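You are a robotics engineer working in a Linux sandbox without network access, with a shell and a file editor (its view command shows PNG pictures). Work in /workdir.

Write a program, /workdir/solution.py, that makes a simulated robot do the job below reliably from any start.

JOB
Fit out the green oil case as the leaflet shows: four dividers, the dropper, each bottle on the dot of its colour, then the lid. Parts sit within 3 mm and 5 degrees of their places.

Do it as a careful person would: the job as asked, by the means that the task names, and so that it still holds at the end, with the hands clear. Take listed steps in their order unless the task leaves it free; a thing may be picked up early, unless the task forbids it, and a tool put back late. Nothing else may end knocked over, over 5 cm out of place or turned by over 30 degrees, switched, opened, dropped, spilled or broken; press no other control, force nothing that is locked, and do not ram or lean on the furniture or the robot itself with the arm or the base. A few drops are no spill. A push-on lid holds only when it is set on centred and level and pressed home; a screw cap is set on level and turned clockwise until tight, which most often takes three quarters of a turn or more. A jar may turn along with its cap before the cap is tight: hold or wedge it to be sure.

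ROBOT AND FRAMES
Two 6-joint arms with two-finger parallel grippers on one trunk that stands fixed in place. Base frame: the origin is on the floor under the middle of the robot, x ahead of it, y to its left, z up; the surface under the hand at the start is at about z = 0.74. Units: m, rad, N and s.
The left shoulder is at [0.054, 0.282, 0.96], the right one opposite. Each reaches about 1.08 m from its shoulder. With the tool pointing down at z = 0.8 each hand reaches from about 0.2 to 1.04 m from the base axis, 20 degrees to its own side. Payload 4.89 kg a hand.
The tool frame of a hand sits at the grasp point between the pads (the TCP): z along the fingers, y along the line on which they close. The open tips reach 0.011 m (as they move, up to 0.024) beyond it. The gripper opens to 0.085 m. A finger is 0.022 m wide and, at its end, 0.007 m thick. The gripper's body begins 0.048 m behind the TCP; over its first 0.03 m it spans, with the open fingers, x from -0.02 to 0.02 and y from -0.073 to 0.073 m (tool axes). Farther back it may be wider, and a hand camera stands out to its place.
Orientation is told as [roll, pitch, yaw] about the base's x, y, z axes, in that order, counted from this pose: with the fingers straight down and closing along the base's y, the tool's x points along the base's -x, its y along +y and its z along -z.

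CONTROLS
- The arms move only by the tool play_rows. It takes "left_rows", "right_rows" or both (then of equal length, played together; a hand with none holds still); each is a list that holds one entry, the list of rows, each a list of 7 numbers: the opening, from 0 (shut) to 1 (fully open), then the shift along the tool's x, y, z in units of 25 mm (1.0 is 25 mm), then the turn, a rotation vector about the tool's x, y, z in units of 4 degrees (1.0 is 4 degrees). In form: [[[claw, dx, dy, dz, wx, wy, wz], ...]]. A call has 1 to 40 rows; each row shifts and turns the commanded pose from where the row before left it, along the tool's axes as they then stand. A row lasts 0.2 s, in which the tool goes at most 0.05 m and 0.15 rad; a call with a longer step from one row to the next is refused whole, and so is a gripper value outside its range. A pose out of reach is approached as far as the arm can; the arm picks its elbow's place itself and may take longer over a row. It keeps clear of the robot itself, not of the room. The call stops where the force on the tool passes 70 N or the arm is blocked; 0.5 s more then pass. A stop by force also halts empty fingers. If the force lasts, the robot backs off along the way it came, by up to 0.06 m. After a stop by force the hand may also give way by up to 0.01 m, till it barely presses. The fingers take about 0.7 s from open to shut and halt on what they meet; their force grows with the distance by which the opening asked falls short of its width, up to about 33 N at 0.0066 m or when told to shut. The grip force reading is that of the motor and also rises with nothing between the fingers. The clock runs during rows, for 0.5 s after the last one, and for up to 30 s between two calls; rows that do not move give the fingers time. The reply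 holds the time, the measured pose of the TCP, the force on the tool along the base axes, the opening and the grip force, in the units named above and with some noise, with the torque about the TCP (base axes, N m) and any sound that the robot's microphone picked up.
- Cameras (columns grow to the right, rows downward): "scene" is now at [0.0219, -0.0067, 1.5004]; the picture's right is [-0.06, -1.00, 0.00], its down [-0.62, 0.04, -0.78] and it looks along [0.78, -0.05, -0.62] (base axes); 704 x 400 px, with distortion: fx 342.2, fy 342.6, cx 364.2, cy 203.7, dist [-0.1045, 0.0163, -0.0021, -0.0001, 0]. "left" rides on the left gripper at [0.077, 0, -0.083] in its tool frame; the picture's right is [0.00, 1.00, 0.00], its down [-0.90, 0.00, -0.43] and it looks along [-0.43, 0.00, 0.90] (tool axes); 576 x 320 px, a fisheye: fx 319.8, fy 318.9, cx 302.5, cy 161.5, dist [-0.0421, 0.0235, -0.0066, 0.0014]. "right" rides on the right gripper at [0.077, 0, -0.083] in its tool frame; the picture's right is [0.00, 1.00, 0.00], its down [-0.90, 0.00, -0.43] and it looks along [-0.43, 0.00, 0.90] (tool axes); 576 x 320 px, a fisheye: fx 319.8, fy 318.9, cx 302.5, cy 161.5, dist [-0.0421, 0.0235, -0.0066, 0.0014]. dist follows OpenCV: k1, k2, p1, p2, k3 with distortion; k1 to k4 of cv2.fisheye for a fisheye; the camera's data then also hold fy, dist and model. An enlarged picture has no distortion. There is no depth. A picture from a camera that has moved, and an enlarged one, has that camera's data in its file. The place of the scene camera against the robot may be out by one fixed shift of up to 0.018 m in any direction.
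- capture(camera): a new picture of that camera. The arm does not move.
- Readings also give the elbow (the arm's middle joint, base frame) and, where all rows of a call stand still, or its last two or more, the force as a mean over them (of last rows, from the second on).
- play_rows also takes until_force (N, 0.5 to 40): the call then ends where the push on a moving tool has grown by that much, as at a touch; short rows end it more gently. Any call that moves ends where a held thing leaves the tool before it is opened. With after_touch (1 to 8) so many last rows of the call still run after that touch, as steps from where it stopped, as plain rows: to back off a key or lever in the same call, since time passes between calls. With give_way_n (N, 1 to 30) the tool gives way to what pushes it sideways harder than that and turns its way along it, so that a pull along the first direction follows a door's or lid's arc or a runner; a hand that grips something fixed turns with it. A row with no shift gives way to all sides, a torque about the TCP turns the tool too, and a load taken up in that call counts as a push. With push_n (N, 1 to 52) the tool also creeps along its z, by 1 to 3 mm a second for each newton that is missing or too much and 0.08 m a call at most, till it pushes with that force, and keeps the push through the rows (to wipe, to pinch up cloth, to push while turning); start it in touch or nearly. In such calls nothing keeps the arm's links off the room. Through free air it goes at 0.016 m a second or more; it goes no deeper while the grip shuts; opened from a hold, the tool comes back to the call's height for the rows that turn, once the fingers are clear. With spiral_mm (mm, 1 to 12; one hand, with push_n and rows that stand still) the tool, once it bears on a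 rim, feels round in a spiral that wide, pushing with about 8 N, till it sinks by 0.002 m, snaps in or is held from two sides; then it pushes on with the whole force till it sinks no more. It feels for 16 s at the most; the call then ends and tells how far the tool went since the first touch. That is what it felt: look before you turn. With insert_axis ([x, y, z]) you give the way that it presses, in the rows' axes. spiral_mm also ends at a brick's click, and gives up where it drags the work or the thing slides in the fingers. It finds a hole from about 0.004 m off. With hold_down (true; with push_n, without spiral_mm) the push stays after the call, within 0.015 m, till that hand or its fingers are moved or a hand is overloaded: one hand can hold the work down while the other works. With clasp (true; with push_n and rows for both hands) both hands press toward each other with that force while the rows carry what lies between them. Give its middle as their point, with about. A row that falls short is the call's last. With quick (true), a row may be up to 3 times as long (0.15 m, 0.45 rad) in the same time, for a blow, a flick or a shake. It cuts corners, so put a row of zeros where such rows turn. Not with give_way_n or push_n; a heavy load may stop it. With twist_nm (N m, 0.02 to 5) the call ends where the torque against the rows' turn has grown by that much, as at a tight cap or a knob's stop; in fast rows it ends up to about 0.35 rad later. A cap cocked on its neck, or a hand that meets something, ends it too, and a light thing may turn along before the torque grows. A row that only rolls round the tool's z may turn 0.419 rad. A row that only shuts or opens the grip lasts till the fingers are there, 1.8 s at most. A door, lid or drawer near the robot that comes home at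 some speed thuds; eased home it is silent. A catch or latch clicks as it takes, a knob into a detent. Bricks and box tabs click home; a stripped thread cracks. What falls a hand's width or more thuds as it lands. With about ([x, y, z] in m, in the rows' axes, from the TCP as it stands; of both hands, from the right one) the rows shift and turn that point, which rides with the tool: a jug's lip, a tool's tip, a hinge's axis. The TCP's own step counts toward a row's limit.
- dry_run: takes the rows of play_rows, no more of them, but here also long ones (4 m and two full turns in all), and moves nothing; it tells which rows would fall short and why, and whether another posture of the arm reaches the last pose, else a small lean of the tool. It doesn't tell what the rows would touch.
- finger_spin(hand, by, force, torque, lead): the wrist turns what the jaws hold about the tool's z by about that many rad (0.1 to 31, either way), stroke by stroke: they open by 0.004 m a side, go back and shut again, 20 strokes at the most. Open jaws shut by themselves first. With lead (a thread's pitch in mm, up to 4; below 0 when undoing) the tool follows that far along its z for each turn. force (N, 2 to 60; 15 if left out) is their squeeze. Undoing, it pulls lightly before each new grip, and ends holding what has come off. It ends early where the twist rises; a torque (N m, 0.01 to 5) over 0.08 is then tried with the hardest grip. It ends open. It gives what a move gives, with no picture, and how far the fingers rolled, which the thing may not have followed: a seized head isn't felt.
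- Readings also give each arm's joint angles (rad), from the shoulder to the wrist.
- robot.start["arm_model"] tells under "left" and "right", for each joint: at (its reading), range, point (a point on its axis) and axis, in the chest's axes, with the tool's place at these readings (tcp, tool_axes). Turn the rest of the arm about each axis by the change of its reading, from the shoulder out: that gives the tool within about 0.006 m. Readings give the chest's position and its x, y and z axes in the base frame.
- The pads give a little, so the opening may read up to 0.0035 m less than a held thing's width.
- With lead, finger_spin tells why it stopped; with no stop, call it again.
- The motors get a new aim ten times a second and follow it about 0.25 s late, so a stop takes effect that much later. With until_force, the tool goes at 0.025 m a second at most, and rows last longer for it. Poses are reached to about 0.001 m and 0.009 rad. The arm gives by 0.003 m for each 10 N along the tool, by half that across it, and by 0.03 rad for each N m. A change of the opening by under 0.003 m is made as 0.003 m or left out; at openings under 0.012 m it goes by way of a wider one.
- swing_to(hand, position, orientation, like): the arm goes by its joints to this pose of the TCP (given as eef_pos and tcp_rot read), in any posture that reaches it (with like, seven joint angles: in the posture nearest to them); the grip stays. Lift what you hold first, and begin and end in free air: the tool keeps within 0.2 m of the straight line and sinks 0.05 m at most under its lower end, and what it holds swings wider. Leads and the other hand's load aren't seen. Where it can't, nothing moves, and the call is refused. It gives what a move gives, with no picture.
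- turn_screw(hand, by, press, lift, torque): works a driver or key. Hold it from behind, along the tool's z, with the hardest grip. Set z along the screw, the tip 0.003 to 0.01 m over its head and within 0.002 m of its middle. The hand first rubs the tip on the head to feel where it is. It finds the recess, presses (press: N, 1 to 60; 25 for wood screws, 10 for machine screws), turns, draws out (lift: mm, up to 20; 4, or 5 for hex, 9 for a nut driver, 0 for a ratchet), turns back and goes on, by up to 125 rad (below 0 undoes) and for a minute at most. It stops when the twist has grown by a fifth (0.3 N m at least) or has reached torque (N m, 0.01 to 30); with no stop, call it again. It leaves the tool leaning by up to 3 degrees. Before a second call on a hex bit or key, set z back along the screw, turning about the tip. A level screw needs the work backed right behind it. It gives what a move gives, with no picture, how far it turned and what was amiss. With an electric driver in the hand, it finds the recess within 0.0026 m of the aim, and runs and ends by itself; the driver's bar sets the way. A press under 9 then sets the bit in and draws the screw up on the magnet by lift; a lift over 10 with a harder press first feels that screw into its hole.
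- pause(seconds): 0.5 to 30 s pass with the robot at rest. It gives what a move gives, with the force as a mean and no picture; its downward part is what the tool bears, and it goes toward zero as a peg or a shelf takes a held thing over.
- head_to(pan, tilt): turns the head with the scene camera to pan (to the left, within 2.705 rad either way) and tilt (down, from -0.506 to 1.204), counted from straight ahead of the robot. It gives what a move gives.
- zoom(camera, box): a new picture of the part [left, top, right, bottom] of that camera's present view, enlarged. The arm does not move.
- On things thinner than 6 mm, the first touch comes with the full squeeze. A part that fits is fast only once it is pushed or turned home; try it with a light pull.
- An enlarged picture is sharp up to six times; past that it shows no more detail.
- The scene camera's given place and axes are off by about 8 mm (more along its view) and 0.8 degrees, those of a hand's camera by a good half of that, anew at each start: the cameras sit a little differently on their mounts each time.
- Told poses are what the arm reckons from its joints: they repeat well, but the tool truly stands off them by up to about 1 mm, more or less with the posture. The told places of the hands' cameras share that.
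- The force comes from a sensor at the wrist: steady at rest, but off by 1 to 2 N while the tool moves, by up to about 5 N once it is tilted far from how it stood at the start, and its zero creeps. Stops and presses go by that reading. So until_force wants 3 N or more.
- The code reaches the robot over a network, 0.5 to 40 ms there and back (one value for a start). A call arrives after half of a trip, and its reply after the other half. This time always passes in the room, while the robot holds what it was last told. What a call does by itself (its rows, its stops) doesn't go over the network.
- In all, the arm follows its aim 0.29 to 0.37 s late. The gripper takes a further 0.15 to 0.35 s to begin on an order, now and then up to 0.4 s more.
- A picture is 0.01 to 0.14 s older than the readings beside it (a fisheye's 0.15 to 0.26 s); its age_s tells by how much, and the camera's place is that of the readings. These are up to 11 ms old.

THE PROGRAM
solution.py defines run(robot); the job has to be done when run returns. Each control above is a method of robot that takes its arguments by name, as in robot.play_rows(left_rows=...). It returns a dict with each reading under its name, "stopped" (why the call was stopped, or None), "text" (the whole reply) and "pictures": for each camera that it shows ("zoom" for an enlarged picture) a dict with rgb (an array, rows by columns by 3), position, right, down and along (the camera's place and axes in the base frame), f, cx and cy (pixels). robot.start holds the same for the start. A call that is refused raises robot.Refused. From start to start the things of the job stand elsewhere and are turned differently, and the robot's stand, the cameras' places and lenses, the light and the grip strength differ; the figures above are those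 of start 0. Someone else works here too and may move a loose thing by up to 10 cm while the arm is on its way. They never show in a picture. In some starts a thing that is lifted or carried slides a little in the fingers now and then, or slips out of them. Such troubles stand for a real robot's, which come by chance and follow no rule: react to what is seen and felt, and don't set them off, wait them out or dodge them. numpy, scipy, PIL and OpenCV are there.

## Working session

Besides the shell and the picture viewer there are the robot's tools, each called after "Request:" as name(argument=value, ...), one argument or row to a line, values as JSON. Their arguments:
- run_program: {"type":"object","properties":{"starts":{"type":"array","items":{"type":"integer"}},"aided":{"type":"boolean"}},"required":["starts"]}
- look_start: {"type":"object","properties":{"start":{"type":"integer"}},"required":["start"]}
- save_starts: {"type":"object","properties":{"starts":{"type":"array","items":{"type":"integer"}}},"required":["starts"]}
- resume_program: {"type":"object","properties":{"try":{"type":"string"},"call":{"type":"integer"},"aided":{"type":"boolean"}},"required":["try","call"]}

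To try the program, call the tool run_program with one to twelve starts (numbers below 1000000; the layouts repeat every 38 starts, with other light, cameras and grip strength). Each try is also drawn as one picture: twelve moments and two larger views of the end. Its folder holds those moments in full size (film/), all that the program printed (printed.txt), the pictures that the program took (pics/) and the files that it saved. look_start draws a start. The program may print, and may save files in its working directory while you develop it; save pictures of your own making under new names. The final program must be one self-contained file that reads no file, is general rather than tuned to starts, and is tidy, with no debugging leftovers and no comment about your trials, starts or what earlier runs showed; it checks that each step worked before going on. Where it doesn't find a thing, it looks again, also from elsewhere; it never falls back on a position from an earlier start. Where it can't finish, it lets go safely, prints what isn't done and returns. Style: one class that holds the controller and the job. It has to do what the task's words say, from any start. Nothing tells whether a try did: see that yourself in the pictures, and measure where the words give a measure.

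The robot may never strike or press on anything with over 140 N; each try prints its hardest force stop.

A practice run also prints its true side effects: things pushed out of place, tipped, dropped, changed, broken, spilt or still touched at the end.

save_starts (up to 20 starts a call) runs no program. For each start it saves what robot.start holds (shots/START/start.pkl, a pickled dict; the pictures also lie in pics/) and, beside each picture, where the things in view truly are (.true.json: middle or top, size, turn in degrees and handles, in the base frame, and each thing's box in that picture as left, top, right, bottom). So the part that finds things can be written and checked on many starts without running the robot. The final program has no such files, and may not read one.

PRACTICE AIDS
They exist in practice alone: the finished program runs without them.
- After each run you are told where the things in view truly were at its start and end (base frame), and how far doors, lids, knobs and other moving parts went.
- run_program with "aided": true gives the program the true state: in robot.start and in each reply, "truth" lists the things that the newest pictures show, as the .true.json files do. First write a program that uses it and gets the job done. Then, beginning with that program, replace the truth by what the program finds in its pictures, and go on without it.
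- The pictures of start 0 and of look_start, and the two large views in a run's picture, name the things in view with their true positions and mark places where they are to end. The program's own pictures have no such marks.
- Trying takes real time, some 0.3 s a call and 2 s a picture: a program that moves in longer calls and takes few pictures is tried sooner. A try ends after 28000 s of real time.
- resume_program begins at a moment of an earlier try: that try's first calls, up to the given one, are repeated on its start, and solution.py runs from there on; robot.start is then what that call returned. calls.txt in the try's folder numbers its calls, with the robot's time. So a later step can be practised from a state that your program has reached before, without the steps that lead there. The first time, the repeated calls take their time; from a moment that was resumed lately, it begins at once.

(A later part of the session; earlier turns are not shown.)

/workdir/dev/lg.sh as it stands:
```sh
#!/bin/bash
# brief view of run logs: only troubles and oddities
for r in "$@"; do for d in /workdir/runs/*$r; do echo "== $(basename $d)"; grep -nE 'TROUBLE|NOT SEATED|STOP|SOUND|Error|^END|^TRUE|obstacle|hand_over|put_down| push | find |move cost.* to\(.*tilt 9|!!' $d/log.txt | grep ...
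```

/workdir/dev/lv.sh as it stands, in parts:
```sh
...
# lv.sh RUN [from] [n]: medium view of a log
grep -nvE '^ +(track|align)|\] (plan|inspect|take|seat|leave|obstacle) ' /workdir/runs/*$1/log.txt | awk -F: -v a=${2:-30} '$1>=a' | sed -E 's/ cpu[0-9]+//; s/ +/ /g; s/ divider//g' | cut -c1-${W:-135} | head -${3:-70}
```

Request:
run_program(
  starts=[84,85,90,93,98,99,102,104,105,108,109,111],
  aided=true,
)

```text
start 84: the program ran to its end; ended at 976 s after 542 calls; force stops 0; side effects: none; picture: runs/024_start84/film.png
truly, at the start (base frame, m): oil case middle [0.827, 0.064, 0.764], turned 152.0 degrees; pale divider middle [0.782, 0.362, 0.763], turned -87.0 degrees; dark divider middle [0.836, 0.366, 0.763], turned -87.0 degrees; pale divider middle [0.755, 0.361, 0.763], turned -87.0 degrees; dark divider middle [0.809, 0.364, 0.763], turned -87.0 degrees; glass dropper middle [0.935, -0.232, 0.764], turned 9.0 degrees; lavender bottle middle [1.045, -0.287, 0.752], turned 87.0 degrees; eucalyptus bottle middle [0.642, -0.198, 0.77], turned -173.0 degrees; tea tree bottle middle [1.043, -0.227, 0.752], turned 87.0 degrees; peppermint bottle middle [0.785, -0.255, 0.777], turned -96.0 degrees; lemon bottle middle [0.823, -0.255, 0.777], turned -25.0 degrees; mandarin bottle middle [0.828, -0.064, 0.753], turned -165.0 degrees; clove bottle middle [0.665, -0.096, 0.77], turned 77.0 degrees; geranium bottle middle [0.993, -0.339, 0.777], turned 169.0 degrees; frankincense bottle middle [0.878, -0.313, 0.777], turned 138.0 degrees; oil case lid middle [0.945, 0.402, 0.78], turned 12.0 degrees
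truly, at the end (base frame, m): oil case middle [0.632, 0.053, 0.764], turned 152.0 degrees; pale divider middle [0.652, 0.065, 0.761], turned 152.0 degrees; dark divider middle [0.659, 0.039, 0.761], turned -118.0 degrees; pale divider middle [0.633, 0.03, 0.761], turned 152.0 degrees; dark divider middle [0.627, 0.056, 0.761], turned -118.0 degrees; glass dropper middle [0.582, 0.081, 0.786], turned 152.0 degrees; lavender bottle middle [0.656, -0.005, 0.776], turned 141.0 degrees; eucalyptus bottle middle [0.624, 0.013, 0.776], turned 94.0 degrees; peppermint bottle middle [0.674, 0.031, 0.776], turned -87.0 degrees; lemon bottle middle [0.643, 0.047, 0.776], turned -13.0 degrees; mandarin bottle middle [0.61, 0.065, 0.776], turned -29.0 degrees; clove bottle middle [0.694, 0.065, 0.776], turned 82.0 degrees; geranium bottle middle [0.662, 0.083, 0.776], turned -74.0 degrees; frankincense bottle middle [0.63, 0.1, 0.776], turned 168.0 degrees; oil case lid middle [0.633, 0.053, 0.802], turned -28.0 degrees
The case is fitted out and closed.

start 85: the program ran to its end; ended at 974 s after 550 calls; force stops 0; side effects: none; picture: runs/024_start85/film.png
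truly, at the start (base frame, m): oil case middle [0.828, 0.044, 0.764], turned -82.0 degrees; pale divider middle [0.727, 0.305, 0.763], turned -94.0 degrees; dark divider middle [0.781, 0.301, 0.763], turned -94.0 degrees; pale divider middle [0.7, 0.306, 0.763], turned -94.0 degrees; dark divider middle [0.754, 0.303, 0.763], turned -94.0 degrees; glass dropper middle [0.754, -0.399, 0.756], turned 18.0 degrees; lavender bottle middle [0.982, -0.348, 0.752], turned 89.0 degrees; eucalyptus bottle middle [0.582, -0.202, 0.77], turned -89.0 degrees; tea tree bottle middle [0.78, -0.292, 0.777], turned -122.0 degrees; peppermint bottle middle [0.635, -0.238, 0.752], turned 91.0 degrees; lemon bottle middle [0.856, -0.27, 0.777], turned 40.0 degrees; mandarin bottle middle [0.857, -0.162, 0.777], turned 54.0 degrees; clove bottle middle [0.688, -0.153, 0.777], turned 111.0 degrees; geranium bottle middle [0.959, -0.257, 0.77], turned 113.0 degrees; frankincense bottle middle [0.814, -0.384, 0.777], turned -118.0 degrees; oil case lid middle [0.917, 0.386, 0.779], turned -135.0 degrees
truly, at the end (base frame, m): oil case middle [0.634, 0.002, 0.764], turned -70.0 degrees; pale divider middle [0.611, 0.006, 0.761], turned 110.0 degrees; dark divider middle [0.624, 0.03, 0.761], turned -160.0 degrees; pale divider middle [0.649, 0.02, 0.761], turned 110.0 degrees; dark divider middle [0.636, -0.003, 0.761], turned -160.0 degrees; glass dropper middle [0.653, -0.052, 0.786], turned -70.0 degrees; lavender bottle middle [0.656, 0.062, 0.776], turned -42.0 degrees; eucalyptus bottle middle [0.668, 0.027, 0.776], turned -10.0 degrees; tea tree bottle middle [0.68, -0.006, 0.776], turned -101.0 degrees; peppermint bottle middle [0.618, 0.048, 0.776], turned -160.0 degrees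; lemon bottle middle [0.63, 0.013, 0.776], turned 111.0 degrees; mandarin bottle middle [0.643, -0.021, 0.776], turned 17.0 degrees; clove bottle middle [0.58, 0.033, 0.776], turned 169.0 degrees; geranium bottle middle [0.592, 0.0, 0.776], turned -174.0 degrees; frankincense bottle middle [0.605, -0.033, 0.776], turned -86.0 degrees; oil case lid middle [0.635, 0.002, 0.802], turned 110.0 degrees
The case is fitted out and closed.

start 90: the program ran to its end; ended at 798 s after 452 calls; force stops 0; side effects: none; picture: runs/024_start90/film.png
truly, at the start (base frame, m): oil case middle [0.783, 0.121, 0.764], turned -134.0 degrees; pale divider middle [0.722, 0.391, 0.763], turned -96.0 degrees; dark divider middle [0.776, 0.386, 0.763], turned -96.0 degrees; pale divider middle [0.696, 0.394, 0.763], turned -96.0 degrees; dark divider middle [0.749, 0.389, 0.763], turned -96.0 degrees; glass dropper middle [0.748, -0.373, 0.748], turned 76.0 degrees; lavender bottle middle [0.851, -0.226, 0.777], turned -11.0 degrees; eucalyptus bottle middle [0.646, -0.065, 0.752], turned 90.0 degrees; tea tree bottle middle [0.777, -0.129, 0.777], turned 4.0 degrees; peppermint bottle middle [0.622, -0.119, 0.77], turned -106.0 degrees; lemon bottle middle [0.914, -0.34, 0.752], turned -6.0 degrees; mandarin bottle middle [0.958, -0.116, 0.77], turned -173.0 degrees; clove bottle middle [0.641, -0.254, 0.77], turned -148.0 degrees; geranium bottle middle [0.943, -0.259, 0.777], turned 14.0 degrees; frankincense bottle middle [0.929, -0.209, 0.777], turned -22.0 degrees; oil case lid middle [0.934, 0.449, 0.779], turned -18.0 degrees
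truly, at the end (base frame, m): oil case middle [0.634, 0.09, 0.764], turned -135.0 degrees; pale divider middle [0.628, 0.113, 0.761], turned -135.0 degrees; dark divider middle [0.656, 0.112, 0.761], turned 136.0 degrees; pale divider middle [0.657, 0.085, 0.761], turned -135.0 degrees; dark divider middle [0.63, 0.086, 0.761], turned 135.0 degrees; glass dropper middle [0.593, 0.05, 0.786], turned -134.0 degrees; lavender bottle middle [0.697, 0.097, 0.776], turned 16.0 degrees; eucalyptus bottle middle [0.671, 0.07, 0.776], turned 88.0 degrees; tea tree bottle middle [0.646, 0.045, 0.776], turned 16.0 degrees; peppermint bottle middle [0.668, 0.125, 0.776], turned -61.0 degrees; lemon bottle middle [0.642, 0.099, 0.776], turned 89.0 degrees; mandarin bottle middle [0.617, 0.073, 0.776], turned 91.0 degrees; clove bottle middle [0.64, 0.153, 0.776], turned -151.0 degrees; geranium bottle middle [0.615, 0.127, 0.776], turned 14.0 degrees; frankincense bottle middle [0.589, 0.102, 0.776], turned -18.0 degrees; oil case lid middle [0.634, 0.091, 0.802], turned -135.0 degrees
The case is fitted out and closed.

start 93: the program ran to its end; ended at 959 s after 528 calls; force stops 0; side effects: none; picture: runs/024_start93/film.png
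truly, at the start (base frame, m): oil case middle [0.837, 0.075, 0.764], turned -136.0 degrees; pale divider middle [0.724, 0.38, 0.763], turned -98.0 degrees; dark divider middle [0.777, 0.373, 0.763], turned -98.0 degrees; pale divider middle [0.697, 0.384, 0.763], turned -98.0 degrees; dark divider middle [0.75, 0.376, 0.763], turned -98.0 degrees; glass dropper middle [0.801, -0.356, 0.751], turned -7.0 degrees; lavender bottle middle [0.938, -0.354, 0.77], turned -21.0 degrees; eucalyptus bottle middle [0.629, -0.117, 0.77], turned 99.0 degrees; tea tree bottle middle [0.895, -0.048, 0.752], turned 2.0 degrees; peppermint bottle middle [0.703, -0.327, 0.777], turned 73.0 degrees; lemon bottle middle [0.935, -0.249, 0.777], turned 9.0 degrees; mandarin bottle middle [0.992, -0.218, 0.753], turned 92.0 degrees; clove bottle middle [0.654, -0.277, 0.77], turned -75.0 degrees; geranium bottle middle [0.75, -0.304, 0.777], turned 11.0 degrees; frankincense bottle middle [0.85, -0.168, 0.777], turned 157.0 degrees; oil case lid middle [0.917, 0.391, 0.78], turned -173.0 degrees
truly, at the end (base frame, m): oil case middle [0.642, 0.035, 0.764], turned -136.0 degrees; pale divider middle [0.637, 0.058, 0.761], turned -136.0 degrees; dark divider middle [0.664, 0.056, 0.761], turned -46.0 degrees; pale divider middle [0.665, 0.029, 0.761], turned -136.0 degrees; dark divider middle [0.638, 0.031, 0.761], turned 134.0 degrees; glass dropper middle [0.601, -0.005, 0.786], turned -136.0 degrees; lavender bottle middle [0.705, 0.04, 0.776], turned 13.0 degrees; eucalyptus bottle middle [0.679, 0.015, 0.776], turned 103.0 degrees; tea tree bottle middle [0.653, -0.011, 0.776], turned 154.0 degrees; peppermint bottle middle [0.677, 0.069, 0.776], turned 79.0 degrees; lemon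 bottle middle [0.651, 0.043, 0.776], turned -1.0 degrees; mandarin bottle middle [0.624, 0.018, 0.776], turned -29.0 degrees; clove bottle middle [0.65, 0.098, 0.776], turned -80.0 degrees; geranium bottle middle [0.623, 0.073, 0.776], turned 13.0 degrees; frankincense bottle middle [0.599, 0.048, 0.776], turned 146.0 degrees; oil case lid middle [0.642, 0.035, 0.802], turned -136.0 degrees
The case is fitted out and closed.

start 98: the program ran to its end; ended at 876 s after 492 calls; force stops 0; side effects: none; picture: runs/024_start98/film.png
truly, at the start (base frame, m): oil case middle [0.822, -0.027, 0.764], turned 145.0 degrees; pale divider middle [0.727, 0.252, 0.763], turned -80.0 degrees; dark divider middle [0.781, 0.261, 0.763], turned -80.0 degrees; pale divider middle [0.701, 0.248, 0.763], turned -80.0 degrees; dark divider middle [0.754, 0.257, 0.763], turned -80.0 degrees; glass dropper middle [0.762, -0.43, 0.756], turned -129.0 degrees; lavender bottle middle [0.943, -0.424, 0.777], turned 116.0 degrees; eucalyptus bottle middle [0.632, -0.258, 0.77], turned -18.0 degrees; tea tree bottle middle [0.958, -0.321, 0.77], turned 31.0 degrees; peppermint bottle middle [0.7, -0.156, 0.753], turned -180.0 degrees; lemon bottle middle [0.897, -0.437, 0.777], turned 119.0 degrees; mandarin bottle middle [0.773, -0.205, 0.777], turned 91.0 degrees; clove bottle middle [0.642, -0.281, 0.752], turned 92.0 degrees; geranium bottle middle [0.916, -0.15, 0.752], turned 176.0 degrees; frankincense bottle middle [0.982, -0.296, 0.753], turned -103.0 degrees; oil case lid middle [0.908, 0.354, 0.779], turned 70.0 degrees
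truly, at the end (base frame, m): oil case middle [0.624, 0.0, 0.764], turned 145.0 degrees; pale divider middle [0.646, 0.009, 0.761], turned -35.0 degrees; dark divider middle [0.649, -0.017, 0.761], turned 55.0 degrees; pale divider middle [0.623, -0.023, 0.761], turned 145.0 degrees; dark divider middle [0.619, 0.003, 0.761], turned 55.0 degrees; glass dropper middle [0.578, 0.033, 0.786], turned 145.0 degrees; lavender bottle middle [0.64, -0.061, 0.776], turned 132.0 degrees; eucalyptus bottle middle [0.611, -0.04, 0.776], turned -8.0 degrees; tea tree bottle middle [0.582, -0.019, 0.776], turned 101.0 degrees; peppermint bottle middle [0.664, -0.028, 0.776], turned -134.0 degrees; lemon bottle middle [0.635, -0.007, 0.776], turned 137.0 degrees; mandarin bottle middle [0.605, 0.013, 0.776], turned 98.0 degrees; clove bottle middle [0.686, 0.005, 0.776], turned 99.0 degrees; frankincense bottle middle [0.629, 0.047, 0.776], turned 36.0 degrees; oil case lid middle [0.625, -0.001, 0.802], turned -35.0 degrees
The case is fitted out and closed.

start 99: the program ran to its end; ended at 1105 s after 591 calls; force stops 0; side effects: none; picture: runs/024_start99/film.png
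truly, at the start (base frame, m): oil case middle [0.867, 0.082, 0.764], turned 64.0 degrees; pale divider middle [0.78, 0.367, 0.763], turned -89.0 degrees; dark divider middle [0.834, 0.368, 0.763], turned -89.0 degrees; pale divider middle [0.753, 0.367, 0.763], turned -89.0 degrees; dark divider middle [0.807, 0.368, 0.763], turned -89.0 degrees; glass dropper middle [0.91, -0.133, 0.761], turned 88.0 degrees; lavender bottle middle [0.865, -0.255, 0.777], turned -115.0 degrees; eucalyptus bottle middle [0.702, -0.272, 0.77], turned -72.0 degrees; tea tree bottle middle [0.863, -0.354, 0.77], turned 156.0 degrees; peppermint bottle middle [0.772, -0.333, 0.777], turned -113.0 degrees; lemon bottle middle [0.987, -0.383, 0.752], turned -180.0 degrees; mandarin bottle middle [0.82, -0.2, 0.777], turned -57.0 degrees; clove bottle middle [0.67, -0.164, 0.77], turned -48.0 degrees; geranium bottle middle [1.04, -0.187, 0.753], turned -91.0 degrees; frankincense bottle middle [0.812, -0.087, 0.77], turned -102.0 degrees; oil case lid middle [0.931, 0.37, 0.78], turned -89.0 degrees
truly, at the end (base frame, m): oil case middle [0.624, -0.001, 0.764], turned 63.0 degrees; pale divider middle [0.601, -0.002, 0.761], turned 63.0 degrees; dark divider middle [0.61, -0.028, 0.761], turned -27.0 degrees; pale divider middle [0.636, -0.02, 0.761], turned -117.0 degrees; dark divider middle [0.626, 0.005, 0.761], turned -27.0 degrees; glass dropper middle [0.651, 0.05, 0.786], turned 63.0 degrees; lavender bottle middle [0.567, -0.025, 0.776], turned -87.0 degrees; eucalyptus bottle middle [0.583, 0.007, 0.776], turned -39.0 degrees; tea tree bottle middle [0.599, 0.039, 0.776], turned -164.0 degrees; peppermint bottle middle [0.602, -0.043, 0.776], turned -102.0 degrees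; lemon bottle middle [0.618, -0.011, 0.776], turned -16.0 degrees; mandarin bottle middle [0.635, 0.021, 0.776], turned 48.0 degrees; clove bottle middle [0.637, -0.061, 0.776], turned -42.0 degrees; geranium bottle middle [0.654, -0.03, 0.776], turned 58.0 degrees; frankincense bottle middle [0.67, 0.002, 0.776], turned -102.0 degrees; oil case lid middle [0.624, 0.0, 0.802], turned -117.0 degrees
The case is fitted out and closed.

start 102: the program ran to its end; ended at 942 s after 507 calls; force stops 0; side effects: none; picture: runs/024_start102/film.png
truly, at the start (base frame, m): oil case middle [0.792, 0.075, 0.764], turned 96.0 degrees; pale divider middle [0.726, 0.401, 0.763], turned -100.0 degrees; dark divider middle [0.779, 0.392, 0.763], turned -100.0 degrees; pale divider middle [0.699, 0.406, 0.763], turned -100.0 degrees; dark divider middle [0.752, 0.396, 0.763], turned -100.0 degrees; glass dropper middle [0.918, -0.402, 0.748], turned 141.0 degrees; lavender bottle middle [0.764, -0.054, 0.753], turned -179.0 degrees; eucalyptus bottle middle [0.708, -0.39, 0.752], turned -180.0 degrees; tea tree bottle middle [0.989, -0.221, 0.752], turned -88.0 degrees; peppermint bottle middle [0.562, -0.248, 0.77], turned -155.0 degrees; lemon bottle middle [0.988, -0.325, 0.753], turned 91.0 degrees; mandarin bottle middle [0.885, -0.008, 0.753], turned 148.0 degrees; clove bottle middle [0.582, -0.162, 0.77], turned -27.0 degrees; geranium bottle middle [0.849, -0.266, 0.777], turned 103.0 degrees; frankincense bottle middle [0.815, -0.195, 0.777], turned -81.0 degrees; oil case lid middle [0.933, 0.418, 0.78], turned -71.0 degrees
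truly, at the end (base frame, m): oil case middle [0.607, 0.017, 0.764], turned 110.0 degrees; pale divider middle [0.63, 0.013, 0.761], turned 110.0 degrees; dark divider middle [0.618, -0.011, 0.761], turned -160.0 degrees; pale divider middle [0.593, -0.001, 0.761], turned 110.0 degrees; dark divider middle [0.605, 0.023, 0.761], turned -160.0 degrees; glass dropper middle [0.589, 0.071, 0.786], turned -70.0 degrees; lavender bottle middle [0.587, -0.042, 0.776], turned 147.0 degrees; eucalyptus bottle middle [0.573, -0.008, 0.776], turned -106.0 degrees; tea tree bottle middle [0.562, 0.026, 0.776], turned -80.0 degrees; peppermint bottle middle [0.624, -0.028, 0.776], turned 169.0 degrees; lemon bottle middle [0.612, 0.006, 0.776], turned -159.0 degrees; clove bottle middle [0.662, -0.015, 0.776], turned 25.0 degrees; geranium bottle middle [0.649, 0.02, 0.776], turned 169.0 degrees; frankincense bottle middle [0.637, 0.053, 0.776], turned -48.0 degrees; oil case lid middle [0.608, 0.017, 0.802], turned -70.0 degrees; folded blue t-shirt middle [0.615, -0.66, 0.771], turned -89.0 degrees
The case is fitted out and closed.

start 104: the program ran to its end; ended at 929 s after 528 calls; force stops 0; side effects: none; picture: runs/024_start104/film.png
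truly, at the start (base frame, m): oil case middle [0.816, -0.026, 0.764], turned 38.0 degrees; pale divider middle [0.723, 0.278, 0.763], turned -94.0 degrees; dark divider middle [0.777, 0.274, 0.763], turned -94.0 degrees; pale divider middle [0.696, 0.279, 0.763], turned -94.0 degrees; dark divider middle [0.75, 0.276, 0.763], turned -94.0 degrees; glass dropper middle [0.837, -0.496, 0.748], turned -51.0 degrees; lavender bottle middle [0.781, -0.297, 0.777], turned -21.0 degrees; eucalyptus bottle middle [0.581, -0.294, 0.77], turned -10.0 degrees; tea tree bottle middle [0.853, -0.304, 0.777], turned 152.0 degrees; peppermint bottle middle [0.642, -0.221, 0.752], turned -88.0 degrees; lemon bottle middle [0.941, -0.382, 0.777], turned -169.0 degrees; mandarin bottle middle [0.941, -0.335, 0.777], turned 119.0 degrees; clove bottle middle [0.739, -0.429, 0.777], turned -89.0 degrees; geranium bottle middle [0.951, -0.487, 0.752], turned -171.0 degrees; frankincense bottle middle [0.888, -0.493, 0.752], turned -178.0 degrees; oil case lid middle [0.961, 0.32, 0.779], turned 56.0 degrees
truly, at the end (base frame, m): oil case middle [0.633, 0.0, 0.764], turned 38.0 degrees; pale divider middle [0.637, -0.023, 0.761], turned -142.0 degrees; dark divider middle [0.61, -0.018, 0.761], turned 128.0 degrees; pale divider middle [0.612, 0.009, 0.761], turned -142.0 degrees; dark divider middle [0.638, 0.004, 0.761], turned 128.0 degrees; glass dropper middle [0.678, 0.035, 0.786], turned 38.0 degrees; lavender bottle middle [0.571, 0.002, 0.776], turned -3.0 degrees; eucalyptus bottle middle [0.599, 0.024, 0.776], turned 10.0 degrees; tea tree bottle middle [0.628, 0.046, 0.776], turned 174.0 degrees; peppermint bottle middle [0.596, -0.029, 0.776], turned -141.0 degrees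; lemon bottle middle [0.624, -0.008, 0.776], turned -172.0 degrees; mandarin bottle middle [0.652, 0.014, 0.776], turned -128.0 degrees; clove bottle middle [0.621, -0.061, 0.775], turned 167.0 degrees; geranium bottle middle [0.649, -0.038, 0.776], turned -45.0 degrees; frankincense bottle middle [0.677, -0.016, 0.776], turned 56.0 degrees; oil case lid middle [0.633, 0.0, 0.802], turned 38.0 degrees
The case is fitted out and closed.

start 105: the program ran to its end; ended at 846 s after 474 calls; force stops 0; side effects: none; picture: runs/024_start105/film.png
truly, at the start (base frame, m): oil case middle [0.749, -0.093, 0.764], turned 159.0 degrees; pale divider middle [0.731, 0.195, 0.763], turned -92.0 degrees; dark divider middle [0.785, 0.193, 0.763], turned -92.0 degrees; pale divider middle [0.704, 0.196, 0.763], turned -92.0 degrees; dark divider middle [0.758, 0.194, 0.763], turned -92.0 degrees; glass dropper middle [0.743, -0.484, 0.756], turned -103.0 degrees; lavender bottle middle [0.858, -0.297, 0.777], turned -79.0 degrees; eucalyptus bottle middle [0.697, -0.43, 0.777], turned -119.0 degrees; tea tree bottle middle [0.929, -0.351, 0.777], turned 81.0 degrees; peppermint bottle middle [0.65, -0.311, 0.77], turned -64.0 degrees; lemon bottle middle [0.894, -0.438, 0.777], turned -5.0 degrees; mandarin bottle middle [0.815, -0.285, 0.777], turned -100.0 degrees; clove bottle middle [0.604, -0.453, 0.77], turned 152.0 degrees; geranium bottle middle [0.899, -0.216, 0.753], turned 1.0 degrees; frankincense bottle middle [0.989, -0.487, 0.752], turned 89.0 degrees; oil case lid middle [0.959, 0.244, 0.779], turned 57.0 degrees
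truly, at the end (base frame, m): oil case middle [0.607, -0.037, 0.764], turned 159.0 degrees; pale divider middle [0.625, -0.023, 0.761], turned -21.0 degrees; dark divider middle [0.635, -0.048, 0.761], turned -111.0 degrees; pale divider middle [0.611, -0.06, 0.761], turned -22.0 degrees; dark divider middle [0.601, -0.035, 0.761], turned -111.0 degrees; glass dropper middle [0.554, -0.016, 0.786], turned 159.0 degrees; lavender bottle middle [0.637, -0.092, 0.776], turned -68.0 degrees; eucalyptus bottle middle [0.604, -0.078, 0.775], turned -98.0 degrees; tea tree bottle middle [0.571, -0.065, 0.776], turned 98.0 degrees; peppermint bottle middle [0.651, -0.054, 0.776], turned -35.0 degrees; lemon bottle middle [0.617, -0.042, 0.776], turned 115.0 degrees; mandarin bottle middle [0.583, -0.028, 0.776], turned 26.0 degrees; clove bottle middle [0.665, -0.017, 0.776], turned -171.0 degrees; geranium bottle middle [0.631, -0.004, 0.776], turned 150.0 degrees; frankincense bottle middle [0.599, 0.009, 0.776], turned -12.0 degrees; oil case lid middle [0.607, -0.037, 0.802], turned -21.0 degrees
The case is fitted out and closed.

start 108: the program ran to its end; ended at 890 s after 499 calls; force stops 0; side effects: none; picture: runs/024_start108/film.png
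truly, at the start (base frame, m): oil case middle [0.786, -0.052, 0.764], turned -37.0 degrees; pale divider middle [0.723, 0.23, 0.763], turned -97.0 degrees; dark divider middle [0.777, 0.223, 0.763], turned -97.0 degrees; pale divider middle [0.697, 0.233, 0.763], turned -97.0 degrees; dark divider middle [0.75, 0.226, 0.763], turned -97.0 degrees; glass dropper middle [0.75, -0.503, 0.748], turned -102.0 degrees; lavender bottle middle [0.958, -0.342, 0.77], turned -78.0 degrees; eucalyptus bottle middle [0.708, -0.448, 0.777], turned 107.0 degrees; tea tree bottle middle [0.751, -0.251, 0.777], turned -43.0 degrees; peppermint bottle middle [0.587, -0.325, 0.77], turned -70.0 degrees; lemon bottle middle [0.942, -0.295, 0.777], turned 13.0 degrees; mandarin bottle middle [0.987, -0.421, 0.753], turned -94.0 degrees; clove bottle middle [0.565, -0.27, 0.77], turned -17.0 degrees; geranium bottle middle [0.894, -0.218, 0.752], turned -1.0 degrees; frankincense bottle middle [0.808, -0.204, 0.752], turned -175.0 degrees; oil case lid middle [0.896, 0.282, 0.78], turned -86.0 degrees
truly, at the end (base frame, m): oil case middle [0.637, -0.017, 0.764], turned -38.0 degrees; pale divider middle [0.616, -0.025, 0.761], turned 142.0 degrees; dark divider middle [0.614, 0.002, 0.761], turned 52.0 degrees; pale divider middle [0.64, 0.006, 0.761], turned 142.0 degrees; dark divider middle [0.642, -0.02, 0.761], turned 52.0 degrees; glass dropper middle [0.683, -0.051, 0.786], turned -37.0 degrees; eucalyptus bottle middle [0.653, 0.022, 0.776], turned 110.0 degrees; tea tree bottle middle [0.681, 0.001, 0.776], turned 5.0 degrees; peppermint bottle middle [0.6, 0.013, 0.776], turned -53.0 degrees; lemon bottle middle [0.627, -0.01, 0.776], turned -68.0 degrees; mandarin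 bottle middle [0.656, -0.032, 0.776], turned -109.0 degrees; clove bottle middle [0.576, -0.019, 0.776], turned -36.0 degrees; geranium bottle middle [0.603, -0.04, 0.776], turned -86.0 degrees; frankincense bottle middle [0.632, -0.062, 0.775], turned 126.0 degrees; oil case lid middle [0.638, -0.017, 0.802], turned -38.0 degrees
The case is fitted out and closed.

start 109: the program ran to its end; ended at 792 s after 452 calls; force stops 0; side effects: none; picture: runs/024_start109/film.png
truly, at the start (base frame, m): oil case middle [0.815, 0.041, 0.764], turned 14.0 degrees; pale divider middle [0.732, 0.295, 0.763], turned -93.0 degrees; dark divider middle [0.785, 0.292, 0.763], turned -93.0 degrees; pale divider middle [0.705, 0.296, 0.763], turned -93.0 degrees; dark divider middle [0.759, 0.294, 0.763], turned -93.0 degrees; glass dropper middle [0.772, -0.414, 0.748], turned -68.0 degrees; lavender bottle middle [0.93, -0.153, 0.777], turned -77.0 degrees; eucalyptus bottle middle [0.631, -0.154, 0.77], turned -159.0 degrees; tea tree bottle middle [0.906, -0.359, 0.777], turned 63.0 degrees; peppermint bottle middle [0.662, -0.231, 0.77], turned -38.0 degrees; lemon bottle middle [0.861, -0.285, 0.777], turned 37.0 degrees; mandarin bottle middle [0.999, -0.331, 0.752], turned 91.0 degrees; clove bottle middle [0.613, -0.312, 0.77], turned -88.0 degrees; geranium bottle middle [0.937, -0.237, 0.777], turned 155.0 degrees; frankincense bottle middle [0.773, -0.275, 0.777], turned -170.0 degrees; oil case lid middle [0.945, 0.35, 0.779], turned -25.0 degrees
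truly, at the end (base frame, m): oil case middle [0.624, 0.0, 0.764], turned 20.0 degrees; pale divider middle [0.62, -0.023, 0.761], turned -160.0 degrees; dark divider middle [0.596, -0.011, 0.761], turned 110.0 degrees; pale divider middle [0.606, 0.015, 0.761], turned -160.0 degrees; dark divider middle [0.63, 0.002, 0.761], turned 110.0 degrees; glass dropper middle [0.679, 0.019, 0.786], turned -160.0 degrees; lavender bottle middle [0.566, 0.021, 0.776], turned -56.0 degrees; eucalyptus bottle middle [0.599, 0.034, 0.776], turned -132.0 degrees; tea tree bottle middle [0.634, 0.047, 0.776], turned 95.0 degrees; peppermint bottle middle [0.579, -0.016, 0.776], turned 18.0 degrees; lemon bottle middle [0.613, -0.003, 0.776], turned 81.0 degrees; mandarin bottle middle [0.647, 0.009, 0.776], turned -144.0 degrees; clove bottle middle [0.593, -0.054, 0.776], turned -26.0 degrees; geranium bottle middle [0.627, -0.04, 0.776], turned -163.0 degrees; frankincense bottle middle [0.66, -0.03, 0.776], turned -101.0 degrees; oil case lid middle [0.624, 0.001, 0.802], turned 20.0 degrees
The case is fitted out and closed.

start 111: the program ran to its end; ended at 853 s after 459 calls; force stops 0; side effects: none; picture: runs/024_start111/film.png
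truly, at the start (base frame, m): oil case middle [0.838, 0.006, 0.764], turned 45.0 degrees; pale divider middle [0.724, 0.313, 0.763], turned -89.0 degrees; dark divider middle [0.778, 0.314, 0.763], turned -89.0 degrees; pale divider middle [0.697, 0.313, 0.763], turned -89.0 degrees; dark divider middle [0.751, 0.314, 0.763], turned -89.0 degrees; glass dropper middle [0.959, -0.164, 0.748], turned 15.0 degrees; lavender bottle middle [0.815, -0.305, 0.777], turned -115.0 degrees; eucalyptus bottle middle [0.683, -0.137, 0.77], turned -31.0 degrees; tea tree bottle middle [0.862, -0.203, 0.777], turned 29.0 degrees; peppermint bottle middle [0.61, -0.249, 0.77], turned -124.0 degrees; lemon bottle middle [0.933, -0.373, 0.777], turned -14.0 degrees; mandarin bottle middle [0.892, -0.35, 0.777], turned -178.0 degrees; clove bottle middle [0.639, -0.403, 0.753], turned -28.0 degrees; geranium bottle middle [0.986, -0.282, 0.752], turned 92.0 degrees; frankincense bottle middle [0.796, -0.108, 0.752], turned 1.0 degrees; oil case lid middle [0.95, 0.381, 0.778], turned -176.0 degrees
truly, at the end (base frame, m): oil case middle [0.633, 0.009, 0.764], turned 45.0 degrees; pale divider middle [0.639, -0.013, 0.761], turned -135.0 degrees; dark divider middle [0.612, -0.012, 0.761], turned 135.0 degrees; pale divider middle [0.61, 0.015, 0.761], turned -135.0 degrees; dark divider middle [0.637, 0.013, 0.761], turned 135.0 degrees; glass dropper middle [0.674, 0.05, 0.786], turned -135.0 degrees; lavender bottle middle [0.571, 0.004, 0.776], turned -92.0 degrees; eucalyptus bottle middle [0.597, 0.03, 0.776], turned -13.0 degrees; tea tree bottle middle [0.622, 0.055, 0.776], turned 43.0 degrees; peppermint bottle middle [0.6, -0.025, 0.776], turned -125.0 degrees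; lemon bottle middle [0.624, 0.001, 0.776], turned -15.0 degrees; mandarin bottle middle [0.65, 0.026, 0.776], turned -76.0 degrees; clove bottle middle [0.628, -0.053, 0.776], turned -119.0 degrees; geranium bottle middle [0.653, -0.028, 0.775], turned -131.0 degrees; frankincense bottle middle [0.678, -0.001, 0.776], turned -21.0 degrees; oil case lid middle [0.633, 0.009, 0.802], turned 45.0 degrees
The case is fitted out and closed.
```

```bash
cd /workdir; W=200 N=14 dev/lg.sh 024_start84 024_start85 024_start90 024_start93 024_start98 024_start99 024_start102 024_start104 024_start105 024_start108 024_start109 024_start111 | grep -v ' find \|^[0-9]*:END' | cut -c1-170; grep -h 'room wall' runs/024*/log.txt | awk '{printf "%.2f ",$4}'
```

```text
== 024_start84
37:   TROUBLE 61 the fingers did not get hold of the case
162:   move cost 120 to(0.606 -0.297 0.753) tilt 90
178:   STOP stopped in row 5 (right hand): the held thing left the tool; the commanded pose is now the measured one
179:   TROUBLE 238 the teal bottle slipped out of the fingers
209:   STOP stopped in row 4 (right hand): the held thing left the tool; the commanded pose is now the measured one
210:   TROUBLE 280 the blue bottle slipped out of the fingers
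237:   move cost 140 to(0.606 -0.243 0.753) tilt 90
289:   STOP stopped in row 5 (right hand): the held thing left the tool; the commanded pose is now the measured one
290:   TROUBLE 384 the yellow bottle slipped out of the fingers
413:TRUE pa0.4 pa0.0 da0.3 da0.5 dr1.3 te0.1 bl1.0 pu0.4 or1.1 ye0.5 gr0.7 wh0.6 pi0.7 re1.1 li1.0
== 024_start85
95:   TROUBLE 136 the dark divider came to a stop 30 mm above its seat
103:   TROUBLE 147 the dark divider came to a stop 29 mm above its seat
111:   TROUBLE 159 the dark divider came to a stop 33 mm above its seat
112:[159 t286 cpu55] put_down left
150:   TROUBLE 207 the dark divider came to a stop 28 mm above its seat
158:   TROUBLE 218 the dark divider came to a stop 27 mm above its seat
175:   move cost 226 to(0.588 -0.342 0.749) tilt 94
188:   move cost 132 to(0.588 0.315 0.749) tilt 94
255:   move cost 115 to(0.588 0.252 0.753) tilt 90
278:   check #414 purple bottle SEATED s0.77 c0.90 n216 off (-1.9 0.4 -0.3) 0.4deg at(0.653 0.064 0.776) err(-2.6 1.6 -0.2) !! tilt 0.4/0
414:TRUE pa0.3 pa0.4 da0.6 da0.3 dr0.6 te0.9 bl0.5 pu1.5 or0.9 ye0.3 gr1.0 wh1.3 pi0.5 re0.4 li1.0
== 024_start90
328:TRUE pa0.8 pa0.5 da0.3 da1.1 dr0.7 te0.7 bl0.3 pu1.6 or0.0 ye0.7 gr1.1 wh0.7 pi0.8 re0.8 li1.0
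== 024_start93
112:   STOP stopped in row 6 (left hand): the held thing left the tool; the commanded pose is now the measured one
113:   TROUBLE 151 the dark divider slipped out of the fingers
130:   STOP stopped in row 5 (left hand): the held thing left the tool; the commanded pose is now the measured one
131:   TROUBLE 169 the dark divider slipped out of the fingers
149:   STOP stopped in row 6 (left hand): the held thing left the tool; the commanded pose is now the measured one
150:   TROUBLE 188 the dark divider slipped out of the fingers
166: [207 t396 cpu74] hand_over left
255:   move cost 126 to(0.588 -0.189 0.753) tilt 90
398:TRUE pa0.5 pa0.4 da0.4 da0.4 dr0.3 te0.7 bl0.7 pu0.8 or0.8 ye0.5 gr0.8 wh2.2(-2.1 0.8 0.0) pi0.9 re1.5 li0.0
== 024_start98
122:   move cost 145 to(0.588 0.225 0.749) tilt 94
249:   held #379 s0.83 c0.92 n326 slip (-3.6 -0.3 0.1) (0.5 -0.6 0.3) at(0.665 -0.027 0.852) err(2.3 1.8 -1.6) !! tilt 0.9/1
260:   move cost 121 to(0.588 -0.180 0.753) tilt 90
302:   check #437 pink bottle NOT SEATED s0.68 c0.85 n185 off (2.0 1.6 0.1) 0.5deg at(0.656 0.027 0.776) err(-1.0 0.9 -0.1) tilt 0.3/0
353:TRUE pa0.7 pa0.9 da0.4 da0.5 dr1.0 te0.6 bl0.4 pu0.8 or1.0 ye1.2 gr0.8 wh1.8 pi0.3 re0.4 li1.4
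== 024_start99
56:   STOP stopped in row 5 (left hand): the held thing left the tool; the commanded pose is now the measured one
57:   TROUBLE 82 the pale divider slipped out of the fingers
76:   STOP stopped in row 6 (left hand): the held thing left the tool; the commanded pose is now the measured one
77:   TROUBLE 99 the pale divider slipped out of the fingers
91: [109 t223 cpu59] obstacle pale divider 
115: [130 t269 cpu65] obstacle pale divider 
117: [130 t269 cpu65] push pale divider
129: [138 t292 cpu70] obstacle pale divider 
131: [138 t292 cpu70] push pale divider
149: [152 t331 cpu81] obstacle pale divider 
151: [152 t331 cpu81] push pale divider
== 024_start102
144:   move cost 109 to(0.588 -0.351 0.753) tilt 90
160:   STOP stopped in row 6 (right hand): the held thing left the tool; the commanded pose is now the measured one
161:   TROUBLE 223 the teal bottle slipped out of the fingers
223:   move cost 120 to(0.588 -0.351 0.753) tilt 90
251:   move cost 117 to(0.588 -0.351 0.753) tilt 90
375:TRUE pa0.7 pa0.4 da0.4 da0.8 dr1.6 te0.8 bl0.5 pu1.2 or0.6 ye0.9 gr0.6 wh0.7 pi0.7 re1.1 li1.0
== 024_start104
52:   STOP stopped in row 5 (left hand): the held thing left the tool; the commanded pose is now the measured one
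53:   TROUBLE 82 the pale divider slipped out of the fingers
140:   move cost 201 to(0.804 -0.090 0.749) tilt 94
145:   TROUBLE 198 the fingers did not get hold of the dropper
298:   move cost 103 to(0.588 -0.252 0.753) tilt 90
316:   STOP stopped in row 9 (right hand): the held thing left the tool; the commanded pose is now the measured one
317:   TROUBLE 422 the pink bottle slipped out of the fingers
352:   STOP stopped in row 6 (right hand): the held thing left the tool; the commanded pose is now the measured one
353:   TROUBLE 465 the red bottle slipped out of the fingers
404:TRUE pa1.0 pa1.2 da0.4 da0.8 dr0.4 te0.8 bl0.2 pu0.5 or0.8 ye0.8 gr1.0 wh0.9 pi1.2 re1.6 li0.0
== 024_start105
201:   STOP stopped in row 5 (right hand): the held thing left the tool; the commanded pose is now the measured one
202:   TROUBLE 268 the orange bottle slipped out of the fingers
265:   move cost 127 to(0.597 -0.216 0.753) tilt 90
354:TRUE pa0.0 pa0.5 da0.4 da0.2 dr0.7 te1.0 bl1.2 pu0.7 or1.6 ye1.4 gr0.8 wh0.1 pi1.5 re1.2 li0.0
== 024_start108
35:   TROUBLE 60 the fingers did not get hold of the case
128:   TROUBLE 175 the dark divider came to a stop 20 mm above its seat
136:   TROUBLE 186 the dark divider came to a stop 29 mm above its seat
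152:   move cost 205 to(0.597 -0.180 0.749) tilt 94
237:   move cost 111 to(0.624 -0.198 0.753) tilt 90
381:TRUE pa0.2 pa0.9 da0.7 da0.8 dr1.5 te1.3 bl0.8 pu1.2 or0.2 ye0.7 gr0.9 wh1.8 pi1.1 re1.5 li1.0
== 024_start109
195:   move cost 116 to(0.588 -0.414 0.753) tilt 90
341:TRUE pa0.3 pa0.4 da0.4 da0.8 dr1.2 te1.6 bl0.5 pu0.8 or0.9 ye1.1 gr0.4 wh0.7 pi1.8 re0.4 li1.0
== 024_start111
123:   move cost 342 to(0.588 -0.162 0.749) tilt 94
278:   move cost 109 to(0.588 -0.243 0.753) tilt 90
350:TRUE pa0.5 pa0.7 da0.3 da0.3 dr0.6 te0.8 bl1.4 pu0.7 or0.0 ye0.7 gr0.9 wh1.3 pi1.0 re0.7 li0.0
0.76 0.76 0.63 0.66 0.61 0.60 0.54 0.59 0.70 0.70 0.70 0.71 0.79 0.76 0.72 0.71 0.77 0.81 0.74 0.76 0.64 0.66 0.76 0.76 
```

```bash
cd /workdir; sed -n '66,170p' runs/024_start85/log.txt | grep -v '\] plan\|\] inspect\|track rack\|track lid' | sed -E 's/ cpu[0-9]+//; s/ +/ /g; s/ divider//g' | cut -c1-150
```

```text
 move cost 41 seat
 [97 t194] take pale 
 way left cost 31+30 open 13 lean -0 w 3 q (1 39 92 0 1 -85)
 track pale #190 ok s0.95 c1.00 n189 e0.85 at(0.726 0.305 0.762) err(-1.4 -0.1 -0.9) tilt 0.3/0 dyaw 0.2
 align (0.7 0.0 0.0) (0.2 0.2 0.1) x1 (0.7 0.0 0.2) (0.2 0.2 0.1)
 [105 t209] seat left 
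 track case #191 ok s0.81 c1.00 n648 at(0.633 0.002 0.764) err(-1.2 0.9 0.0) tilt 0.2/0 dyaw -0.3
 held #198 s0.76 c0.99 n400 slip (0.7 -1.0 -0.1) (-0.6 0.3 -0.3) at(0.610 0.006 0.841) err(-1.2 0.3 -0.8) tilt 0.8/1 dyaw 0.1
 align (0.6 0.2 0.0) (0.2 0.0 -0.1) x1 (0.6 0.2 0.0) (0.2 0.0 -0.1)
 touch -1.1 (0.0 0.8 1.3)
 track case #199 ok s0.80 c0.98 n1318 at(0.633 0.002 0.764) err(-1.6 -0.4 0.1) tilt 0.2/0 dyaw 0.5
 check #200 pale SEATED s0.88 c0.94 n379 off (-0.9 -0.1 -0.1) 0.3deg at(0.610 0.007 0.761) err(-1.8 0.0 -0.0) tilt 0.0/0 dyaw 0.3
[116 t226] install dark
 search dark #203 ok s0.83 c0.99 n485 e0.87 at(0.753 0.303 0.761) err(-0.1 0.1 -2.0) tilt 0.7/0 dyaw 0.3
 track dark #207 ok s0.86 c1.00 n505 e0.74 at(0.780 0.301 0.761) err(-0.1 0.5 -1.6) tilt 0.4/0 dyaw 0.2
 move cost 86 seat
 [120 t233] take dark 
 way left cost 76+30 open 13 lean -0 w 3 q (1 42 87 -0 1 -85)
 track dark #209 ok s0.88 c1.00 n182 e0.97 at(0.753 0.304 0.761) err(-0.1 0.5 -1.8) tilt 0.5/0 dyaw 0.2
 align (0.5 0.4 0.0) (-0.0 0.0 -0.0) x1 (0.5 0.3 0.0) (-0.0 0.0 -0.0)
 [128 t248] seat left 
 track case #210 ok s0.82 c1.00 n654 at(0.634 0.002 0.764) err(-1.4 -0.4 0.1) tilt 0.2/0 dyaw 0.4
 held #215 s0.74 c0.90 n263 slip (-0.8 -0.0 0.3) (0.5 0.2 0.1) at(0.636 -0.004 0.841) err(0.7 0.2 -1.6) tilt 0.7/1 dyaw 0.3
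 align (-0.2 0.7 0.0) (-0.0 0.3 -0.2) x1 (-0.2 0.7 0.0) (-0.0 0.3 -0.2)
 touch 29.8 (-0.3 0.8 -0.2)
 TROUBLE 136 the dark came to a stop 30 mm above its seat
 [136 t260] seat left 
 track case #218 ok s0.81 c1.00 n653 at(0.633 0.002 0.764) err(-0.6 -0.4 0.1) tilt 0.2/0 dyaw -0.4
 held #224 s0.71 c0.97 n264 slip (-0.1 -0.3 0.4) (0.2 4.1 -0.4) at(0.635 -0.005 0.841) err(1.7 0.4 -2.4) tilt 3.9/5 dyaw -0.0
 track case #226 ok s0.82 c1.00 n701 at(0.633 0.001 0.764) err(-0.8 -0.5 0.1) tilt 0.3/0 dyaw -0.5
 held #233 s0.70 c0.97 n275 slip (0.8 0.0 -0.4) (-0.1 1.0 0.3) at(0.634 -0.004 0.842) err(1.3 -0.2 -2.1) tilt 0.5/1 dyaw -0.3
 align (-0.3 0.1 0.0) (0.0 -0.2 0.2) x1 (-0.3 0.0 0.1) (0.0 -0.2 0.2)
 touch 29.0 (0.0 0.4 0.0)
 TROUBLE 147 the dark came to a stop 29 mm above its seat
 [147 t272] seat left 
 track case #234 ok s0.82 c1.00 n704 at(0.633 0.001 0.764) err(-0.7 -0.5 0.1) tilt 0.3/0 dyaw -0.4
 held #241 s0.70 c0.95 n298 slip (1.4 0.3 -1.6) (-1.2 5.4 0.1) at(0.633 -0.005 0.842) err(-0.3 0.4 -1.8) tilt 5.0/5 dyaw -0.3
 track case #242 ok s0.81 c1.00 n713 at(0.633 0.001 0.764) err(-0.9 -0.6 0.0) tilt 0.3/0 dyaw -0.5
 held #247 s0.70 c0.93 n299 slip (0.3 0.0 -0.0) (0.7 0.0 -0.1) at(0.634 -0.004 0.842) err(-0.3 -0.4 -1.4) tilt 0.7/1 dyaw -0.2
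 align (-0.7 0.1 0.0) (0.5 -0.3 0.0) x2 (0.1 -0.6 0.2) (-0.1 -0.3 0.0)
 touch 32.7 (-0.7 0.9 0.6)
 TROUBLE 159 the dark came to a stop 33 mm above its seat
[159 t286] put_down left
 [159 t286] leave left 
 touch -1.2 (0.3 1.2 0.4)
[163 t296] install dark
 search dark #250 ok s0.77 c1.00 n486 e0.81 at(0.821 0.055 0.755) err(-0.9 -0.0 0.2) tilt 0.7/0 dyaw 0.2
 track leaflet #253 ok s0.99 c1.00 n47 at(0.983 0.010 0.739)
 track case #254 ok s0.94 c1.00 n43 at(0.633 0.002 0.764) err(-1.0 -0.0 0.0) tilt 0.3/0 dyaw -0.5
 move cost 45 seat
 [167 t302] take dark 
 way left cost 5+60 open 21 lean -0 w 3 q (-17 61 51 -0 1 13)
 track dark #256 ok s0.89 c1.00 n184 e0.84 at(0.821 0.055 0.755) err(-0.8 -0.0 0.0) tilt 0.6/0 dyaw 0.1
 align (-0.3 -0.7 0.0) (0.3 0.1 -0.2) x1 (-0.3 -0.6 0.1) (0.3 0.1 -0.2)
 [175 t316] seat left 
 track case #257 ok s0.81 c1.00 n664 at(0.634 0.002 0.764) err(-0.5 -0.3 0.0) tilt 0.3/0 dyaw -0.5
 held #262 s0.74 c0.96 n265 slip (-0.5 0.1 0.7) (0.5 -0.6 0.0) at(0.635 -0.003 0.841) err(-0.9 -0.3 -0.4) tilt 0.6/1 dyaw 0.1
 align (-0.3 -0.1 0.0) (0.0 0.1 -0.5) x2 (-0.4 -0.1 0.0) (0.0 0.1 0.0)
 touch -0.7 (0.2 0.8 1.2)
 track case #265 ok s0.80 c1.00 n1325 at(0.633 0.003 0.764) err(-0.9 -0.5 0.0) tilt 0.3/0 dyaw -0.4
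 check #266 dark SEATED s0.88 c1.00 n306 off (-0.1 -0.2 -0.0) 0.1deg at(0.635 -0.003 0.761) err(-1.1 -0.1 -0.0) tilt 0.2/0 dyaw -0.5
[187 t332] install dark
 search dark #267 ok s0.86 c0.99 n505 e0.83 at(0.779 0.301 0.762) err(-0.5 0.3 -1.3) tilt 0.6/0 dyaw 0.3
 move cost 16 seat
 [191 t339] take dark 
 way left cost 6+30 open 21 lean -0 w 3 q (1 45 81 -0 1 -85)
 track dark #274 ok s0.90 c1.00 n182 e0.95 at(0.780 0.302 0.762) err(-0.1 0.7 -1.1) tilt 0.7/0 dyaw 0.3
 align (0.1 -0.1 0.0) (-0.0 -0.0 -0.2) x0 (0.1 -0.1 0.0) (-0.0 -0.0 -0.2)
 [198 t353] seat left 
 track case #275 ok s0.84 c0.98 n589 at(0.633 0.002 0.764) err(-1.0 -0.7 0.0) tilt 0.3/0 dyaw -0.4
 held #280 s0.79 c0.96 n262 slip (-0.4 -0.5 1.2) (0.5 0.2 -0.1) at(0.623 0.031 0.840) err(1.3 0.4 -1.9) tilt 0.2/1 dyaw -0.1
 align (-0.4 0.9 0.0) (-0.1 0.1 -0.1) x2 (0.7 -0.2 -0.1) (-0.1 0.1 -0.1)
 touch 28.4 (0.4 0.4 -0.4)
 TROUBLE 207 the dark came to a stop 28 mm above its seat
 [207 t367] seat left 
 track case #283 ok s0.84 c0.98 n587 at(0.633 0.003 0.764) err(-1.2 -0.4 0.0) tilt 0.4/0 dyaw -0.4
 held #288 s0.74 c0.92 n289 slip (1.2 0.3 -0.4) (-0.1 6.2 -0.0) at(0.622 0.031 0.842) err(0.9 -0.4 -2.5) tilt 6.2/7 dyaw 0.1
 track case #291 ok s0.82 c0.98 n623 at(0.633 0.003 0.764) err(-1.2 -0.2 0.0) tilt 0.4/0 dyaw -0.4
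 held #296 s0.75 c0.96 n294 slip (0.5 0.5 -0.9) (-0.1 0.4 0.1) at(0.621 0.031 0.843) err(-0.6 -0.5 -2.0) tilt 0.6/1 dyaw -0.0
 align (-0.0 -0.7 0.0) (-0.1 0.0 0.4) x1 (-0.0 -0.7 0.0) (-0.1 0.0 0.4)
 touch 26.6 (0.0 0.3 -0.6)
 TROUBLE 218 the dark came to a stop 27 mm above its seat
 [218 t380] seat left 
 track case #299 ok s0.81 c0.98 n632 at(0.632 0.003 0.764) err(-0.6 -0.2 0.0) tilt 0.4/0 dyaw -0.2
 held #305 s0.71 c0.92 n287 slip (1.1 -0.3 -0.6) (-0.4 8.1 0.3) at(0.620 0.030 0.842) err(-0.5 -0.6 -1.3) tilt 7.8/8 dyaw -0.2
 track case #307 ok s0.78 c0.98 n645 at(0.632 0.003 0.764) err(-0.9 -0.4 -0.0) tilt 0.4/0 dyaw -0.2
 held #313 s0.77 c0.85 n292 slip (-0.0 0.1 0.0) (-0.5 0.2 -0.1) at(0.621 0.031 0.841) err(-0.9 -0.3 -0.8) tilt 1.1/1 dyaw 0.0
 align (-0.5 -0.1 0.0) (0.2 -0.4 -0.1) x2 (-0.4 0.0 0.1) (-0.2 0.1 -0.1)
 touch -1.2 (0.6 0.3 -0.2)
 track case #315 ok s0.79 c0.99 n1296 at(0.633 0.002 0.764) err(-1.2 -0.2 -0.0) tilt 0.3/0 dyaw -0.3
 check #316 dark SEATED s0.86 c1.00 n325 off (0.1 -1.4 -0.0) 0.3deg at(0.621 0.029 0.761) err(-2.5 -0.6 0.1) tilt 0.2/0 dyaw -0.3
[233 t396] install dropper
 search dropper #317 ok s0.79 c0.99 n348 at(0.754 -0.399 0.755) err(-0.0 0.4 -1.1) tilt 2.0/0
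```

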